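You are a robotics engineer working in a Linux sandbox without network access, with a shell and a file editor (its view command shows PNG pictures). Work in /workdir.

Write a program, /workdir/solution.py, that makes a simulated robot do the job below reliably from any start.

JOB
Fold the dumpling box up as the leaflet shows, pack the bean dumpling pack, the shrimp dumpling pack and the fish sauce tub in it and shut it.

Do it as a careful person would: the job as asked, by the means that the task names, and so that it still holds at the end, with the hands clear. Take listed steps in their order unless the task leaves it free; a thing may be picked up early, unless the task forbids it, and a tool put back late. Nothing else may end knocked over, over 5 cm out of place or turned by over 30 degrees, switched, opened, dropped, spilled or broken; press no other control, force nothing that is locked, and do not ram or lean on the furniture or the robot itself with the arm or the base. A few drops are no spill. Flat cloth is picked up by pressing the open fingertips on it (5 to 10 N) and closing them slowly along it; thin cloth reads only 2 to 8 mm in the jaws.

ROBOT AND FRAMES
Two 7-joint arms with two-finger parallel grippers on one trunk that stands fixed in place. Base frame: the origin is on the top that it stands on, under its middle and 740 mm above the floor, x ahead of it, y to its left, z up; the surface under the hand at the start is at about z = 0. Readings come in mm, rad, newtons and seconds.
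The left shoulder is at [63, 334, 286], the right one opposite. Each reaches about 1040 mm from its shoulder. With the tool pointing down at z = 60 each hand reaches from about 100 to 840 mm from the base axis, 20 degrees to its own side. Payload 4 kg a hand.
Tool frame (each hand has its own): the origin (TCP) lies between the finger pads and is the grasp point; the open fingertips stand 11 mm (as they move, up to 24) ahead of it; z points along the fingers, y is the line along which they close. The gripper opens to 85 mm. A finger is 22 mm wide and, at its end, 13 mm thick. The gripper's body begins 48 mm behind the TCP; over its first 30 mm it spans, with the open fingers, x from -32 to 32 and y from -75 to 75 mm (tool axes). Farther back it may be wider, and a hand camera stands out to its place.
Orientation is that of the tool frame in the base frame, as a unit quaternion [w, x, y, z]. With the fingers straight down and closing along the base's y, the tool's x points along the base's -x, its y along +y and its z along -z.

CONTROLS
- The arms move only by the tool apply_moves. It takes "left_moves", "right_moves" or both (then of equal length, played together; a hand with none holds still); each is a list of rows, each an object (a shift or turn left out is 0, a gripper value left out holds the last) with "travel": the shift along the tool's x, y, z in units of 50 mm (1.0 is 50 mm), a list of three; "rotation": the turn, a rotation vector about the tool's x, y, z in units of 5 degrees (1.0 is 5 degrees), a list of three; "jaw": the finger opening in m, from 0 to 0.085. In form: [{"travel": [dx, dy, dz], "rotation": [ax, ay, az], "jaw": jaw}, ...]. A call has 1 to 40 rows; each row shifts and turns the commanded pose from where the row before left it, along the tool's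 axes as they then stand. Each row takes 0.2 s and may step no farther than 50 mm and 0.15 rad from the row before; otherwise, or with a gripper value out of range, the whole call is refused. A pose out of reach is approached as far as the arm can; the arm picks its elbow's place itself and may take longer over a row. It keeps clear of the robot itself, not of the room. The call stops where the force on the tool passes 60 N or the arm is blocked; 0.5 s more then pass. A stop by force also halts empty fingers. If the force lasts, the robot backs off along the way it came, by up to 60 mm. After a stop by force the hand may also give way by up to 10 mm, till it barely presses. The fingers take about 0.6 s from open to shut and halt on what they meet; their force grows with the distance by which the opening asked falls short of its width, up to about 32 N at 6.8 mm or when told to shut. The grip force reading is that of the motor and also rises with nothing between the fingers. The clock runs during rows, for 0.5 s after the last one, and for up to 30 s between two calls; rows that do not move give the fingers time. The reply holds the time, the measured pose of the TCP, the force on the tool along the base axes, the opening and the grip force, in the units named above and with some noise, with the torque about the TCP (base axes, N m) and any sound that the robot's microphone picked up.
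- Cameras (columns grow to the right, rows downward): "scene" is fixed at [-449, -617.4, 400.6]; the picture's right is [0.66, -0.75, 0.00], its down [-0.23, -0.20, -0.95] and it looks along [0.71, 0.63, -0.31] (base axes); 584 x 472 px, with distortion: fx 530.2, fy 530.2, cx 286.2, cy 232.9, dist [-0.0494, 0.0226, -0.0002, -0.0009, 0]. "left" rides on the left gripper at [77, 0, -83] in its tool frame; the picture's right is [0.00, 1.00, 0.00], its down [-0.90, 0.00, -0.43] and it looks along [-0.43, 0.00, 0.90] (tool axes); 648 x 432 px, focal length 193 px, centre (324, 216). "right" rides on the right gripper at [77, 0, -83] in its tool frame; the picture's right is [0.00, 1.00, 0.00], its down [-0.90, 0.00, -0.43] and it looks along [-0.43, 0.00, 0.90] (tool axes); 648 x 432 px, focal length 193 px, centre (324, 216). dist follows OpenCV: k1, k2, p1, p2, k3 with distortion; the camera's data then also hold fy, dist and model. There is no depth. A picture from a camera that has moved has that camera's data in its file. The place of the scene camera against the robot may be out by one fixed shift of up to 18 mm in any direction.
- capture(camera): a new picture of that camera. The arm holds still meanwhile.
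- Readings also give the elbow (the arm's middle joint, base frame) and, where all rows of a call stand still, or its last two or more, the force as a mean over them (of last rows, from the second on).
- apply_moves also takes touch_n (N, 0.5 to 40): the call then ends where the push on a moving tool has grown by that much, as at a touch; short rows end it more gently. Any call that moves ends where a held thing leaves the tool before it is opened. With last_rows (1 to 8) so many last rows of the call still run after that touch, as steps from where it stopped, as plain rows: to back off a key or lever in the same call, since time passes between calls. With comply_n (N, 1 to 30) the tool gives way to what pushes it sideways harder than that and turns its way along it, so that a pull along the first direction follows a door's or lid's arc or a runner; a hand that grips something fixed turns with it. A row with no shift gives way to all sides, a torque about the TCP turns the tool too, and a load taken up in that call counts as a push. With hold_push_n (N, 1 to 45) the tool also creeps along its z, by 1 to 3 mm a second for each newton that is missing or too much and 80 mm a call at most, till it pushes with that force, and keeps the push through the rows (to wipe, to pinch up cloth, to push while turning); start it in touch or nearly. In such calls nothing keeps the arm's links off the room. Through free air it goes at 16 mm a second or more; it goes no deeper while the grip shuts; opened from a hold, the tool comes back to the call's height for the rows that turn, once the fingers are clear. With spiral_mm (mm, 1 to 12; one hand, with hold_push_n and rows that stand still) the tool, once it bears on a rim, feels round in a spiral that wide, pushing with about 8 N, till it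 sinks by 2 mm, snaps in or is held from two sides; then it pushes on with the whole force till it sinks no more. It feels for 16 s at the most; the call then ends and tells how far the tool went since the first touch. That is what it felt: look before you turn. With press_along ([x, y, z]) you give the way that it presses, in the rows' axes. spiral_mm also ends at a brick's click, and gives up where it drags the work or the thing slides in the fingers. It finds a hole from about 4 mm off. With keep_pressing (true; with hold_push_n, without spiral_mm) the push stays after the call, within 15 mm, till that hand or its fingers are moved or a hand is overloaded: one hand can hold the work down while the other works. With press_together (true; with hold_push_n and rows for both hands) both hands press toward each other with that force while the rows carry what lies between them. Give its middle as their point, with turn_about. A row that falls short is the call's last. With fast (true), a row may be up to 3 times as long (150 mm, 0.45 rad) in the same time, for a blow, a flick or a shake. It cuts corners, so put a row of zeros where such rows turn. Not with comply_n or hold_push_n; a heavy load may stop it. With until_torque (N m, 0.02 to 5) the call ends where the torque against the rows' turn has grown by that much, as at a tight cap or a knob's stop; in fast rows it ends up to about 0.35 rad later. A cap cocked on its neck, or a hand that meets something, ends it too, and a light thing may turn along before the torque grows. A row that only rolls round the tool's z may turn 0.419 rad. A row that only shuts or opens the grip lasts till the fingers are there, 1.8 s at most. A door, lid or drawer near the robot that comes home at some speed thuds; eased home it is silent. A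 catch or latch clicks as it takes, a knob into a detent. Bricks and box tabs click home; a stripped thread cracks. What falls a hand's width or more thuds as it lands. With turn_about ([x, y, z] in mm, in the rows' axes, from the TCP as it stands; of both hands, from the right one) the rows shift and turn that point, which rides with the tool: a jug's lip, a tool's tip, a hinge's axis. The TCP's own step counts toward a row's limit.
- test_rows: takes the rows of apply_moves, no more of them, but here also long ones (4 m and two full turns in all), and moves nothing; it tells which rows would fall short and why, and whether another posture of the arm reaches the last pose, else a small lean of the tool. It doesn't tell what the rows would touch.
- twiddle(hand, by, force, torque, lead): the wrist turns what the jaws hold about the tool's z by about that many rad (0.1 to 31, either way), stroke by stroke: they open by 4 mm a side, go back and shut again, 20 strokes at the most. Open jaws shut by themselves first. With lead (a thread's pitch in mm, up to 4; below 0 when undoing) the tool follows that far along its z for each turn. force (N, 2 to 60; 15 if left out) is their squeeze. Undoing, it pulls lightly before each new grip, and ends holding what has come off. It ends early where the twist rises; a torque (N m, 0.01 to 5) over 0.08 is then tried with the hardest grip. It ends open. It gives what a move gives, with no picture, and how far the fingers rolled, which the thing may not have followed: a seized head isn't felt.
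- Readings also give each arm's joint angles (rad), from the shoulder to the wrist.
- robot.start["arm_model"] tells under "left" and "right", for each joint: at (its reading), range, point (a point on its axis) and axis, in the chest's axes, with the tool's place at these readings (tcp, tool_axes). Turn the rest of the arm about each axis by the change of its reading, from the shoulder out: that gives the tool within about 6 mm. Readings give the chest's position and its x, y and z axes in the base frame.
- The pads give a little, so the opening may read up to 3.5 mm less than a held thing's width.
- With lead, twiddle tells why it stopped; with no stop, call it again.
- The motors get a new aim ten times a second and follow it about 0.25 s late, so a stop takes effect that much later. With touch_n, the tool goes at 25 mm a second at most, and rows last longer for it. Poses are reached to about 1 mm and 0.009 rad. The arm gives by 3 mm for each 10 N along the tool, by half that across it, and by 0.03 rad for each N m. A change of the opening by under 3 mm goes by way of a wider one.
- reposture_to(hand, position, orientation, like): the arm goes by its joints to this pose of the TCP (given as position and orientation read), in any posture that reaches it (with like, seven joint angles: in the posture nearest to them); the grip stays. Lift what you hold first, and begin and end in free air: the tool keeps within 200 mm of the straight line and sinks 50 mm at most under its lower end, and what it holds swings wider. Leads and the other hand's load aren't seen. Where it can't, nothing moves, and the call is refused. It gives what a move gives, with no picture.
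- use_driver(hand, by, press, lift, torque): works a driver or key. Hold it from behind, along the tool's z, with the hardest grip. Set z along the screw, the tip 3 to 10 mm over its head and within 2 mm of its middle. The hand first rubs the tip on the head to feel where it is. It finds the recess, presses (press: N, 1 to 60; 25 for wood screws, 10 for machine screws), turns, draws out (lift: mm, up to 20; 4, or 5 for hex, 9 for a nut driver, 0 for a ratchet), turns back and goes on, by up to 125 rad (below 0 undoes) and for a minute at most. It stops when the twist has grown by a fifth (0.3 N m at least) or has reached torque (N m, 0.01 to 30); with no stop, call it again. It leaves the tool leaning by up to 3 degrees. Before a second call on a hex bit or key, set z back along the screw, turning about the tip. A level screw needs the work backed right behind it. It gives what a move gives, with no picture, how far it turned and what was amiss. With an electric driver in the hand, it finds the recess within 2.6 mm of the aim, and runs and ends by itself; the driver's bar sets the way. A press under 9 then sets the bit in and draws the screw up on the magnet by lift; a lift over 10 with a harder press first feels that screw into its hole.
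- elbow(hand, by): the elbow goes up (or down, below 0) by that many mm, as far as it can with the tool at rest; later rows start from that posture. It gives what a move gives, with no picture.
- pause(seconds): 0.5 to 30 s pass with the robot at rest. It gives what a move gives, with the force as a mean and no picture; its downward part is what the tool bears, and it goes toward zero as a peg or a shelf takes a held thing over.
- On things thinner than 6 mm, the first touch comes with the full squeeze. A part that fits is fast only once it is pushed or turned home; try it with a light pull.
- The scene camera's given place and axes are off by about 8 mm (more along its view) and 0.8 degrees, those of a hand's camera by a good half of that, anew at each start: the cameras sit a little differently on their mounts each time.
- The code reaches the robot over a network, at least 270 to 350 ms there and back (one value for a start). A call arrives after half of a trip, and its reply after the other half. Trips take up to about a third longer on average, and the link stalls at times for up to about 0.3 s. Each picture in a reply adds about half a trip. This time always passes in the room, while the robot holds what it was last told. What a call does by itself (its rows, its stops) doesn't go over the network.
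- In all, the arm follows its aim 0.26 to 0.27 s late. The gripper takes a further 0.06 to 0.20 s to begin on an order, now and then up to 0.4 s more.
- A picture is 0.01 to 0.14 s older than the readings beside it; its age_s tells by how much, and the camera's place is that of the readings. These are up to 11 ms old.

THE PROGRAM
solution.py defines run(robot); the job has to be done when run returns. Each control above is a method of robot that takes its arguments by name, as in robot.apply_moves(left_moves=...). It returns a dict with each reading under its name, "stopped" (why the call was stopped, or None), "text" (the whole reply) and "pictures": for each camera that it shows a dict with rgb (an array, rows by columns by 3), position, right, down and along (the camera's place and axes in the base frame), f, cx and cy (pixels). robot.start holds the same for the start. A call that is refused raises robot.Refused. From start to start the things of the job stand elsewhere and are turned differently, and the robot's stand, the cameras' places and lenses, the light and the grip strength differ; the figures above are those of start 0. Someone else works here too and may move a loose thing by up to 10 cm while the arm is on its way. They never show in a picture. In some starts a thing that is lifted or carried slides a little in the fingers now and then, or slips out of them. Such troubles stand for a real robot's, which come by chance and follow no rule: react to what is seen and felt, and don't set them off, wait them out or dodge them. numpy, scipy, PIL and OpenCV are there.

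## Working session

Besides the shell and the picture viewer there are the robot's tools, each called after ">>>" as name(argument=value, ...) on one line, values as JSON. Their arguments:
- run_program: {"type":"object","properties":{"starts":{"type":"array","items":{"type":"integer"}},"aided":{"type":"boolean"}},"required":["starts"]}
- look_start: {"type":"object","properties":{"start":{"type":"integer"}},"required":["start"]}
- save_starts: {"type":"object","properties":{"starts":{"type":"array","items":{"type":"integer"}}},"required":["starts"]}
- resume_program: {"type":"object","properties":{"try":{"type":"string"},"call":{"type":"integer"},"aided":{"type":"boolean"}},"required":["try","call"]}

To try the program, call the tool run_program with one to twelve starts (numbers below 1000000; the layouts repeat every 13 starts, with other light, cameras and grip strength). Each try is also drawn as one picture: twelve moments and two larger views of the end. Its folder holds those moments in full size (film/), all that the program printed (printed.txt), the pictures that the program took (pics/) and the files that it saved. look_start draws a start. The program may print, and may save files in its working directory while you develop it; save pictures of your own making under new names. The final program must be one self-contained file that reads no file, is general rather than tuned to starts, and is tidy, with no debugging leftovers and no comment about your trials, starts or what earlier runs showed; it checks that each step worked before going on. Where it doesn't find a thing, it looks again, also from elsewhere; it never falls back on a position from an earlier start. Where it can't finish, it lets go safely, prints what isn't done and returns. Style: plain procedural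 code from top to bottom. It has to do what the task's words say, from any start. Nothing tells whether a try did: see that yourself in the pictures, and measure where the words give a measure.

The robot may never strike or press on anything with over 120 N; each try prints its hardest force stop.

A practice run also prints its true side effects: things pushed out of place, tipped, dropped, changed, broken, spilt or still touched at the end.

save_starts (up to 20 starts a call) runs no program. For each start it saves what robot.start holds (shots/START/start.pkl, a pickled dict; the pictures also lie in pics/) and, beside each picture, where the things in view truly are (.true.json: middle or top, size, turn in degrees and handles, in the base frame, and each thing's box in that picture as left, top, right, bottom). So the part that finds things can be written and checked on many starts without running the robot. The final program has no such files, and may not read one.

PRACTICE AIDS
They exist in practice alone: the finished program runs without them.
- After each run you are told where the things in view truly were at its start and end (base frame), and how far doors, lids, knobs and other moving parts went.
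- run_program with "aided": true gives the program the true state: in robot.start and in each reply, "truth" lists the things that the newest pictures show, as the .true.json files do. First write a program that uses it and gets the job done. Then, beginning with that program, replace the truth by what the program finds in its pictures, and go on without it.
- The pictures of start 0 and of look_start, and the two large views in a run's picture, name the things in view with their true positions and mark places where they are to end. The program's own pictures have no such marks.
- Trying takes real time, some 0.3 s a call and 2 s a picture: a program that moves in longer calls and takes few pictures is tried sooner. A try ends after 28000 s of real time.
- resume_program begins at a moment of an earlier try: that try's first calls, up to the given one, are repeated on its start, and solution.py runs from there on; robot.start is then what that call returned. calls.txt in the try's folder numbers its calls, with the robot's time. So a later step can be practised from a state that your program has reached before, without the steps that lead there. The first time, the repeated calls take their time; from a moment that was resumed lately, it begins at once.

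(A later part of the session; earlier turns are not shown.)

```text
truly, at the start (base frame, mm): dumpling box middle [93.0, 164.0, 1.0], turned -108.0 degrees; bean dumpling pack middle [168.0, -77.0, 9.0], turned 36.0 degrees; dumpling box inside top [97.0, 163.0, 2.0], turned -108.0 degrees; shrimp dumpling pack middle [79.0, -206.0, 9.0], turned -174.0 degrees; fish sauce tub middle [215.0, 63.0, 11.0], turned 164.0 degrees; dumpling box tuck flap middle [337.0, 84.0, 1.0], turned to 0.0 degrees (shut 90.0, open 0.0); leaflet middle [371.0, -208.0, 133.0], turned -92.0 degrees; dumpling box right lid wing middle [227.0, 12.0, 1.0], turned to 0.0 degrees (shut 90.0, open 0.0); dumpling box lid middle [258.0, 110.0, 1.0], turned to 0.0 degrees (shut 90.0, open 0.0); dumpling box left lid wing middle [291.0, 208.0, 1.0], turned to 0.0 degrees (shut 90.0, open 0.0); dumpling box right back ear middle [141.0, 36.0, 1.0], turned to 0.0 degrees (shut 90.0, open 0.0); dumpling box back wall middle [176.0, 137.0, 1.0], turned to -0.0 degrees (shut 90.0, open 0.0); dumpling box left back ear middle [208.0, 239.0, 1.0], turned to 0.0 degrees (shut 90.0, open 0.0); dumpling box right outer wall middle [56.0, 50.0, 1.0], turned to 0.0 degrees (shut 90.0, open 0.0); dumpling box right wall top middle [44.0, 15.0, 1.0], turned to 0.0 degrees (shut 90.0, open 0.0); dumpling box right inner wall middle [33.0, -19.0, 1.0], turned to 0.0 degrees (shut 90.0, open 0.0)
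truly, at the end (base frame, mm): dumpling box left wall top middle [444.0, 430.0, 69.0], turned to 90.6 degrees (shut 90.0, open 0.0); dumpling box lid middle [446.0, 346.0, 69.0], turned to 90.5 degrees (shut 90.0, open 0.0); dumpling box left lid wing middle [446.0, 421.0, 44.0], turned to 95.9 degrees (shut 90.0, open 0.0); dumpling box tuck flap middle [394.0, 346.0, 38.0], turned to 89.1 degrees (shut 90.0, open 0.0); dumpling box front wall middle [391.0, 346.0, 35.0], turned to 90.4 degrees (shut 90.0, open 0.0); dumpling box left inner wall middle [444.0, 427.0, 36.0], turned to 88.8 degrees (shut 90.0, open 0.0); dumpling box left outer wall middle [444.0, 432.0, 35.0], turned to 89.6 degrees (shut 90.0, open 0.0); dumpling box right wall top middle [445.0, 262.0, 69.0], turned to 88.9 degrees (shut 90.0, open 0.0); dumpling box back wall middle [498.0, 346.0, 35.0], turned to 89.4 degrees (shut 90.0, open 0.0); dumpling box right lid wing middle [446.0, 271.0, 44.0], turned to 96.2 degrees (shut 90.0, open 0.0); dumpling box right inner wall middle [445.0, 265.0, 36.0], turned to 90.5 degrees (shut 90.0, open 0.0); dumpling box right outer wall middle [445.0, 260.0, 35.0], turned to 89.6 degrees (shut 90.0, open 0.0); leaflet middle [371.0, -208.0, 133.0], turned -92.0 degrees
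truly, parts that move: dumpling box tuck flap turns from 90 (shut) to 0 (open) degrees: 0 at the start, 0 to 113.3 on the way, 89.1 at the end; dumpling box right lid wing turns from 90 (shut) to 0 (open) degrees: 0 at the start, 0 to 172 on the way, 96.2 at the end; dumpling box lid turns from 90 (shut) to 0 (open) degrees: 0 at the start, -1.7 to 90.5 on the way, 90.5 at the end; dumpling box left lid wing turns from 90 (shut) to 0 (open) degrees: 0 at the start, 0 to 172 on the way, 95.9 at the end; dumpling box right back ear turns from 90 (shut) to 0 (open) degrees: 0 at the start, 0 to 172 on the way, 89.5 at the end; dumpling box back wall turns from 90 (shut) to 0 (open) degrees: -0 at the start, -0.1 to 90.1 on the way, 89.4 at the end; dumpling box left back ear turns from 90 (shut) to 0 (open) degrees: 0 at the start, 0 to 172 on the way, 89.5 at the end; dumpling box right outer wall turns from 90 (shut) to 0 (open) degrees: 0 at the start, 0 to 90.4 on the way, 89.6 at the end
The box is folded, packed and shut.

start 1070: the program ran to its end; ended at 890 s after 365 calls; force stops 0; side effects: none; picture: runs/084_start1070/film.png
truly, at the start (base frame, mm): dumpling box middle [51.0, 159.0, 1.0], turned -54.0 degrees; bean dumpling pack middle [43.0, -212.0, 9.0], turned 77.0 degrees; shrimp dumpling pack middle [182.0, -133.0, 9.0], turned -177.0 degrees; fish sauce tub middle [148.0, -301.0, 9.0], turned 4.0 degrees; leaflet middle [362.0, -221.0, 133.0], turned -85.0 degrees; dumpling box right lid wing middle [253.0, 178.0, 1.0], turned to 0.0 degrees (shut 90.0, open 0.0); dumpling box right back ear middle [183.0, 123.0, 1.0], turned to 0.0 degrees (shut 90.0, open 0.0); dumpling box right inner wall middle [163.0, 4.0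, 1.0], turned to 0.0 degrees (shut 90.0, open 0.0); dumpling box right wall top middle [142.0, 33.0, 1.0], turned to 0.0 degrees (shut 90.0, open 0.0); dumpling box right outer wall middle [121.0, 62.0, 1.0], turned to -0.0 degrees (shut 90.0, open 0.0); dumpling box lid middle [192.0, 261.0, 1.0], turned to -0.0 degrees (shut 90.0, open 0.0); dumpling box tuck flap middle [259.0, 310.0, 1.0], turned to -0.0 degrees (shut 90.0, open 0.0); dumpling box back wall middle [122.0, 211.0, 1.0], turned to -0.0 degrees (shut 90.0, open 0.0); dumpling box right front ear middle [44.0, 22.0, 1.0], turned to -0.0 degrees (shut 90.0, open 0.0); cross slat middle [169.0, -585.0, 15.0], turned 0.0 degrees
truly, at the end (base frame, mm): dumpling box left wall top middle [444.0, 428.0, 69.0], turned to 90.7 degrees (shut 90.0, open 0.0); dumpling box lid middle [446.0, 345.0, 69.0], turned to 90.9 degrees (shut 90.0, open 0.0); dumpling box left lid wing middle [446.0, 418.0, 43.0], turned to 99.0 degrees (shut 90.0, open 0.0); dumpling box tuck flap middle [394.0, 344.0, 37.0], turned to 88.7 degrees (shut 90.0, open 0.0); dumpling box front wall middle [391.0, 344.0, 35.0], turned to 90.2 degrees (shut 90.0, open 0.0); dumpling box left inner wall middle [444.0, 425.0, 36.0], turned to 88.7 degrees (shut 90.0, open 0.0); dumpling box left outer wall middle [444.0, 431.0, 35.0], turned to 89.6 degrees (shut 90.0, open 0.0); dumpling box right wall top middle [445.0, 261.0, 69.0], turned to 88.7 degrees (shut 90.0, open 0.0); dumpling box back wall middle [498.0, 345.0, 35.0], turned to 89.6 degrees (shut 90.0, open 0.0); dumpling box right lid wing middle [446.0, 270.0, 43.0], turned to 95.8 degrees (shut 90.0, open 0.0); dumpling box right inner wall middle [445.0, 264.0, 36.0],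 turned to 90.7 degrees (shut 90.0, open 0.0); dumpling box right outer wall middle [445.0, 259.0, 35.0], turned to 89.6 degrees (shut 90.0, open 0.0); leaflet middle [362.0, -221.0, 133.0], turned -85.0 degrees
truly, parts that move: dumpling box right lid wing turns from 90 (shut) to 0 (open) degrees: 0 at the start, 0 to 172 on the way, 95.8 at the end; dumpling box right back ear turns from 90 (shut) to 0 (open) degrees: 0 at the start, 0 to 172 on the way, 89.5 at the end; dumpling box right inner wall turns from 90 (shut) to 0 (open) degrees: 0 at the start, 0 to 105.5 on the way, 90.7 at the end; dumpling box right wall top turns from 90 (shut) to 0 (open) degrees: 0 at the start, 0 to 102.9 on the way, 88.7 at the end; dumpling box right outer wall turns from 90 (shut) to 0 (open) degrees: -0 at the start, -0 to 90.4 on the way, 89.6 at the end; dumpling box lid turns from 90 (shut) to 0 (open) degrees: -0 at the start, -1.2 to 90.9 on the way, 90.9 at the end; dumpling box tuck flap turns from 90 (shut) to 0 (open) degrees: -0 at the start, -0 to 112.6 on the way, 88.7 at the end; dumpling box back wall turns from 90 (shut) to 0 (open) degrees: -0 at the start, -0.1 to 90.2 on the way, 89.6 at the end
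The box is folded, packed and shut.

start 1081: the program ran to its end; ended at 1035 s after 401 calls; force stops 0; side effects: none; picture: runs/084_start1081/film.png
truly, at the start (base frame, mm): dumpling box middle [70.0, 164.0, 1.0], turned -109.0 degrees; bean dumpling pack middle [114.0, -64.0, 9.0], turned -71.0 degrees; shrimp dumpling pack middle [121.0, -166.0, 9.0], turned -157.0 degrees; fish sauce tub middle [9.0, -230.0, 9.0], turned -99.0 degrees; leaflet middle [343.0, -206.0, 133.0], turned -90.0 degrees; dumpling box left lid wing middle [268.0, 206.0, 1.0], turned to 0.0 degrees (shut 90.0, open 0.0); dumpling box tuck flap middle [314.0, 82.0, 1.0], turned to -0.0 degrees (shut 90.0, open 0.0); dumpling box lid middle [235.0, 109.0, 1.0], turned to -0.0 degrees (shut 90.0, open 0.0); dumpling box left back ear middle [186.0, 238.0, 1.0], turned to 0.0 degrees (shut 90.0, open 0.0); dumpling box back wall middle [153.0, 136.0, 1.0], turned to -0.0 degrees (shut 90.0, open 0.0); dumpling box right lid wing middle [203.0, 11.0, 1.0], turned to 0.0 degrees (shut 90.0, open 0.0); dumpling box left outer wall middle [108.0, 278.0, 1.0], turned to -0.0 degrees (shut 90.0, open 0.0); dumpling box left wall top middle [120.0, 312.0, 1.0], turned to 0.0 degrees (shut 90.0, open 0.0); dumpling box left inner wall middle [131.0, 346.0, 1.0], turned to 0.0 degrees (shut 90.0, open 0.0); dumpling box right back ear middle [117.0, 35.0, 1.0], turned to 0.0 degrees (shut 90.0, open 0.0); dumpling box left front ear middle [23.0, 293.0, 1.0], turned to -0.0 degrees (shut 90.0, open 0.0)
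truly, at the end (base frame, mm): dumpling box left wall top middle [388.0, 486.0, 69.0], turned to 93.2 degrees (shut 90.0, open 0.0); dumpling box lid middle [394.0, 403.0, 69.0], turned to 91.9 degrees (shut 90.0, open 0.0); dumpling box left lid wing middle [391.0, 476.0, 44.0], turned to 99.5 degrees (shut 90.0, open 0.0); dumpling box tuck flap middle [340.0, 401.0, 38.0], turned to 87.6 degrees (shut 90.0, open 0.0); dumpling box front wall middle [337.0, 401.0, 35.0], turned to 90.6 degrees (shut 90.0, open 0.0); dumpling box left inner wall middle [388.0, 484.0, 35.0], turned to 86.2 degrees (shut 90.0, open 0.0); dumpling box left outer wall middle [388.0, 489.0, 35.0], turned to 89.6 degrees (shut 90.0, open 0.0); dumpling box right wall top middle [393.0, 319.0, 69.0], turned to 88.1 degrees (shut 90.0, open 0.0); dumpling box back wall middle [445.0, 405.0, 35.0], turned to 88.1 degrees (shut 90.0, open 0.0); dumpling box right lid wing middle [396.0, 328.0, 44.0], turned to 96.6 degrees (shut 90.0, open 0.0); dumpling box right inner wall middle [393.0, 322.0, 36.0], turned to 91.2 degrees (shut 90.0, open 0.0); dumpling box right outer wall middle [393.0, 317.0, 35.0], turned to 89.6 degrees (shut 90.0, open 0.0)
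truly, parts that move: dumpling box left lid wing turns from 90 (shut) to 0 (open) degrees: 0 at the start, 0 to 172 on the way, 99.5 at the end; dumpling box tuck flap turns from 90 (shut) to 0 (open) degrees: -0 at the start, -0 to 113.1 on the way, 87.6 at the end; dumpling box lid turns from 90 (shut) to 0 (open) degrees: -0 at the start, -2.5 to 91.9 on the way, 91.9 at the end; dumpling box left back ear turns from 90 (shut) to 0 (open) degrees: 0 at the start, 0 to 172 on the way, 89.5 at the end; dumpling box back wall turns from 90 (shut) to 0 (open) degrees: -0 at the start, -0 to 90.1 on the way, 88.1 at the end; dumpling box right lid wing turns from 90 (shut) to 0 (open) degrees: 0 at the start, 0 to 172 on the way, 96.6 at the end; dumpling box left outer wall turns from 90 (shut) to 0 (open) degrees: -0 at the start, -0.1 to 90.4 on the way, 89.6 at the end; dumpling box left wall top turns from 90 (shut) to 0 (open) degrees: 0 at the start, 0 to 103.2 on the way, 93.2 at the end
The box is folded, packed and shut.
```

```bash
cd /workdir && ls && ls runs | tail -30 && cat src/f_shut.py
```

```text
dev
pics
runs
shots
solution.py
src
start0
tmp
081_start1041
081_start1042
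081_start1044
081_start1050
081_start1055
082_start6000
082_start6001
082_start6002
082_start6003
082_start6004
082_start6005
082_start6006
082_start6007
082_start6008
082_start6009
082_start6010
082_start6011
083_start6011
084_start1060
084_start1061
084_start1062
084_start1063
084_start1064
084_start1065
084_start1066
084_start1067
084_start1068
084_start1069
084_start1070
084_start1081


# ---------------------------------------------------------------- shutting

def steady_box(hand, lean):
    """Pinches the front wall from the side, so that the hand is out of the lid's way."""
    pose = tip_at(-53.5, SIGN[hand] * 48, 51, SIGN[hand] * 270, 0, SIGN[hand] * lean)
    go(hand, [at(-90, SIGN[hand] * 170, 200, spin) for spin in (AIM[hand][3], SIGN[hand] * 270)] + [backed(pose, 80)], jaw=40)
    go(hand, pose, step=20)
    grip(hand, 0)
    require(gap(hand) > 1, 'the front wall could not be gripped')


def release_box(hand):
    grip(hand, 30)
    go(hand, backed(AIM[hand], 90), rest=0)


def slide_box(off_wall, *hands):
    forward = STATE['wall'] - 54 - off_wall - BOX[0]
    move({hand: moved(AIM[hand], x=forward) for hand in hands}, step=15)
    BOX[0] += forward


def crease_wing(hand):
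    """Sweeps a wing forward and presses it flat on the lid, against the wall, so that it stays square to the lid."""
    s, holder = SIGN[hand], OTHER[hand]

    def behind(angle, off=0, z=108):
        normal, radius = vec(cos(angle), s * sin(angle), 0), np.interp(angle, [0, 180], [46, 32])
        hinge = vec(np.interp(angle, [0, 40], [68, 53.5]), s * 77.5, z)
        return touching(hinge + radius * vec(-sin(angle), s * cos(angle), 0) + (1 + off) * normal, normal,
                        FORWARD[hand], np.interp(angle, [60, 180], [-12, -25]), s * 23)

    beside = at(-60, s * 150, 210, FORWARD[hand])
    go(hand, [at(-60, s * 180, 210, AIM[hand][3]), beside], rest=0)
    FOLDS[hand + ' wing'] = 100
    for _ in range(3):
        slide_box(80, holder)
        go(hand, [moved(behind(0, 12, 190), y=s * 40), moved(behind(0, 12), y=s * 30)], jaw=0)
        go(hand, [behind(0, 10)] + [behind(angle) for angle in range(10, 91, 10)], step=10)
        slide_box(-1, hand, holder)
        go(hand, [behind(angle) for angle in range(100, 171, 10)] + [behind(178, 2)], step=10, rest=0)
        bear(hand, (1, 0, 0), 6, 2, 8)
        go(hand, [behind(angle, 4) for angle in (160, 140, 120, 100)] + [behind(90, 30), behind(90, 40, 170)], step=20, rest=0)
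        slide_box(0, holder)
        go(hand, beside, jaw=85)
        if panel_angle(look(hand), hand + ' wing', range(0, 101, 20)) > 50:
            return
    raise RuntimeError(f'the {hand} wing would not stay folded')


def crease_wings():
    go('right', [vec(300, -200, 330, -180, 0, 0), vec(STATE['wall'] - 170, BOX[1] - 190, 300, -225, 0, 0)], rest=0)
    go('left', at(-40, 180, 210, 300), rest=0)
    steady_box('right', 15)
    crease_wing('left')
    steady_box('left', 35)
    release_box('right')
    crease_wing('right')


def lid_spot(v, lid, along, tuck=0, down=0):
    """A spot so far along the lid and down the tuck flap, on their outside, when they stand at these angles."""
    u, z = vec(53.5, 68) + turn(lid) @ (vec(0, along) + turn(tuck) @ vec(1, down))
    return vec(u, v, z)


def on_lid(lid, off=0):
    normal = vec(cos(lid), 0, sin(lid))
    return touching(lid_spot(25, lid, 78) + off * normal, normal, 360, -16, 20)


def on_tuck(lid, tuck, off=0):
    normal = vec(cos(lid + tuck), 0, sin(lid + tuck))
    return touching(lid_spot(-20, lid, 104.5, tuck, 36) + off * normal, normal, 0, np.interp(lid + tuck, [20, 98], [-12, -22]), -25)


def crease_tuck_flap():
    """Pinches the tuck flap and bends it nearly square, so that a finger can then curl it without the lid giving way."""
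    def pinching(tuck, back=0, tilt=None):
        frame = rotation(0, 7 - tuck if tilt is None else tilt, 0) @ axes(vec(0, 0, 0, -90, 0, -31))
        return backed(pose_of(at(*lid_spot(-15, -7, 104.5, tuck, 34) + [8, 0, 0])[:3], frame, -90), TIP + back)

    slide_box(85, 'left')
    go('right', [at(-20, -170, 260, spin, 0, -15) for spin in (AIM['right'][3], -90)], rest=0)
    for jaw in (60, 85):
        go('right', pinching(15, 60, -20), jaw=jaw)
        go('right', pinching(15, 0, -20))
        go('right', pinching(22), jaw=0, rest=4)
        if gap('right') > 1:
            break
    require(gap('right') > 1, 'the tuck flap could not be gripped')
    go('right', [pinching(tuck) for tuck in range(25, 56, 5)], step=10, rest=0)
    slide_box(35, 'left', 'right')
    go('right', [pinching(tuck) for tuck in range(60, 86, 5)], step=10)
    go('right', [pinching(tuck) for tuck in (70, 55, 42)], rest=0)
    grip('right', 30)
    go('right', pinching(42, 55), rest=0)
    slide_box(0, 'left')


def round_hinge(radius, elevation):
    """The right fingertips on a circle about the lid's hinge. Any card that lies inside it clears the front wall."""
    normal = vec(-cos(elevation), 0, sin(elevation))
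    return touching(vec(53.5, -20, 68) + radius * normal, normal, 0, -22, -25)


def curl_tuck_flap():
    """One finger bends the tuck flap round till it points into the box. A flap that slides off it is taken again."""
    shapes = [{'lid': lid, 'tuck flap': tuck} for lid in range(-10, 61, 5) for tuck in range(20, 121, 5)]
    lid, tuck = 0, 44
    for attempt in range(3):
        go('right', [moved(on_tuck(lid, tuck, 4), z=45), on_tuck(lid, tuck, 4)], jaw=0)
        go('right', [on_tuck(lid + 3, tuck + 12), on_tuck(max(lid + 3, 12), 80)], step=8)
        if not attempt:
            release_box('left')
        go('right', [round_hinge(radius, min(elevation, 68 - lid))
                     for radius, elevation in ((112, 48), (101, 42), (98, 36), (97, 30))], step=6)
        go('left', at(-40, 190, 220, 270, 0, 20), jaw=85)
        if best_folds(look(), shapes)['tuck flap'] > 85:
            return
        go('right', [moved(AIM['right'], -60, -30, 10), at(-100, -170, 260, -45, 0, -15)])
        lid, tuck = best_folds(look(), shapes).values()
    raise RuntimeError('the tuck flap could not be curled in')


def shut_lid():
    """The right finger keeps the tuck flap behind the front wall while the left one brings the lid down."""
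    go('left', [at(-40, 190, 220, 360, 0, 20), moved(on_lid(36, 6), y=50, z=60), on_lid(36, 6)], jaw=0)
    elevations = (25, 20, 15, 11)
    move({'left': [on_lid(66 - elevation) for elevation in elevations],
          'right': [round_hinge(97, elevation) for elevation in elevations]}, step=5)
    go('left', on_lid(68), step=3)
    shift('right', -60, -30, 10, rest=0)
    go('left', [on_lid(lid) for lid in (72, 78, 84, 88, 91)], step=4)
    require(force('left')[2] < 12, 'something keeps the lid from shutting')
    go('left', on_lid(85, 8), step=5, rest=0)
    go('left', backed(AIM['left'], 70), rest=0)
    go('right', at(-150, -190, 240, -45), rest=0)
    FOLDS.update({'lid': 90, 'tuck flap': 90})
    require(panel_angle(look_at_box(), 'lid', range(30, 91, 5)) >= 80, 'the lid did not stay shut')
```

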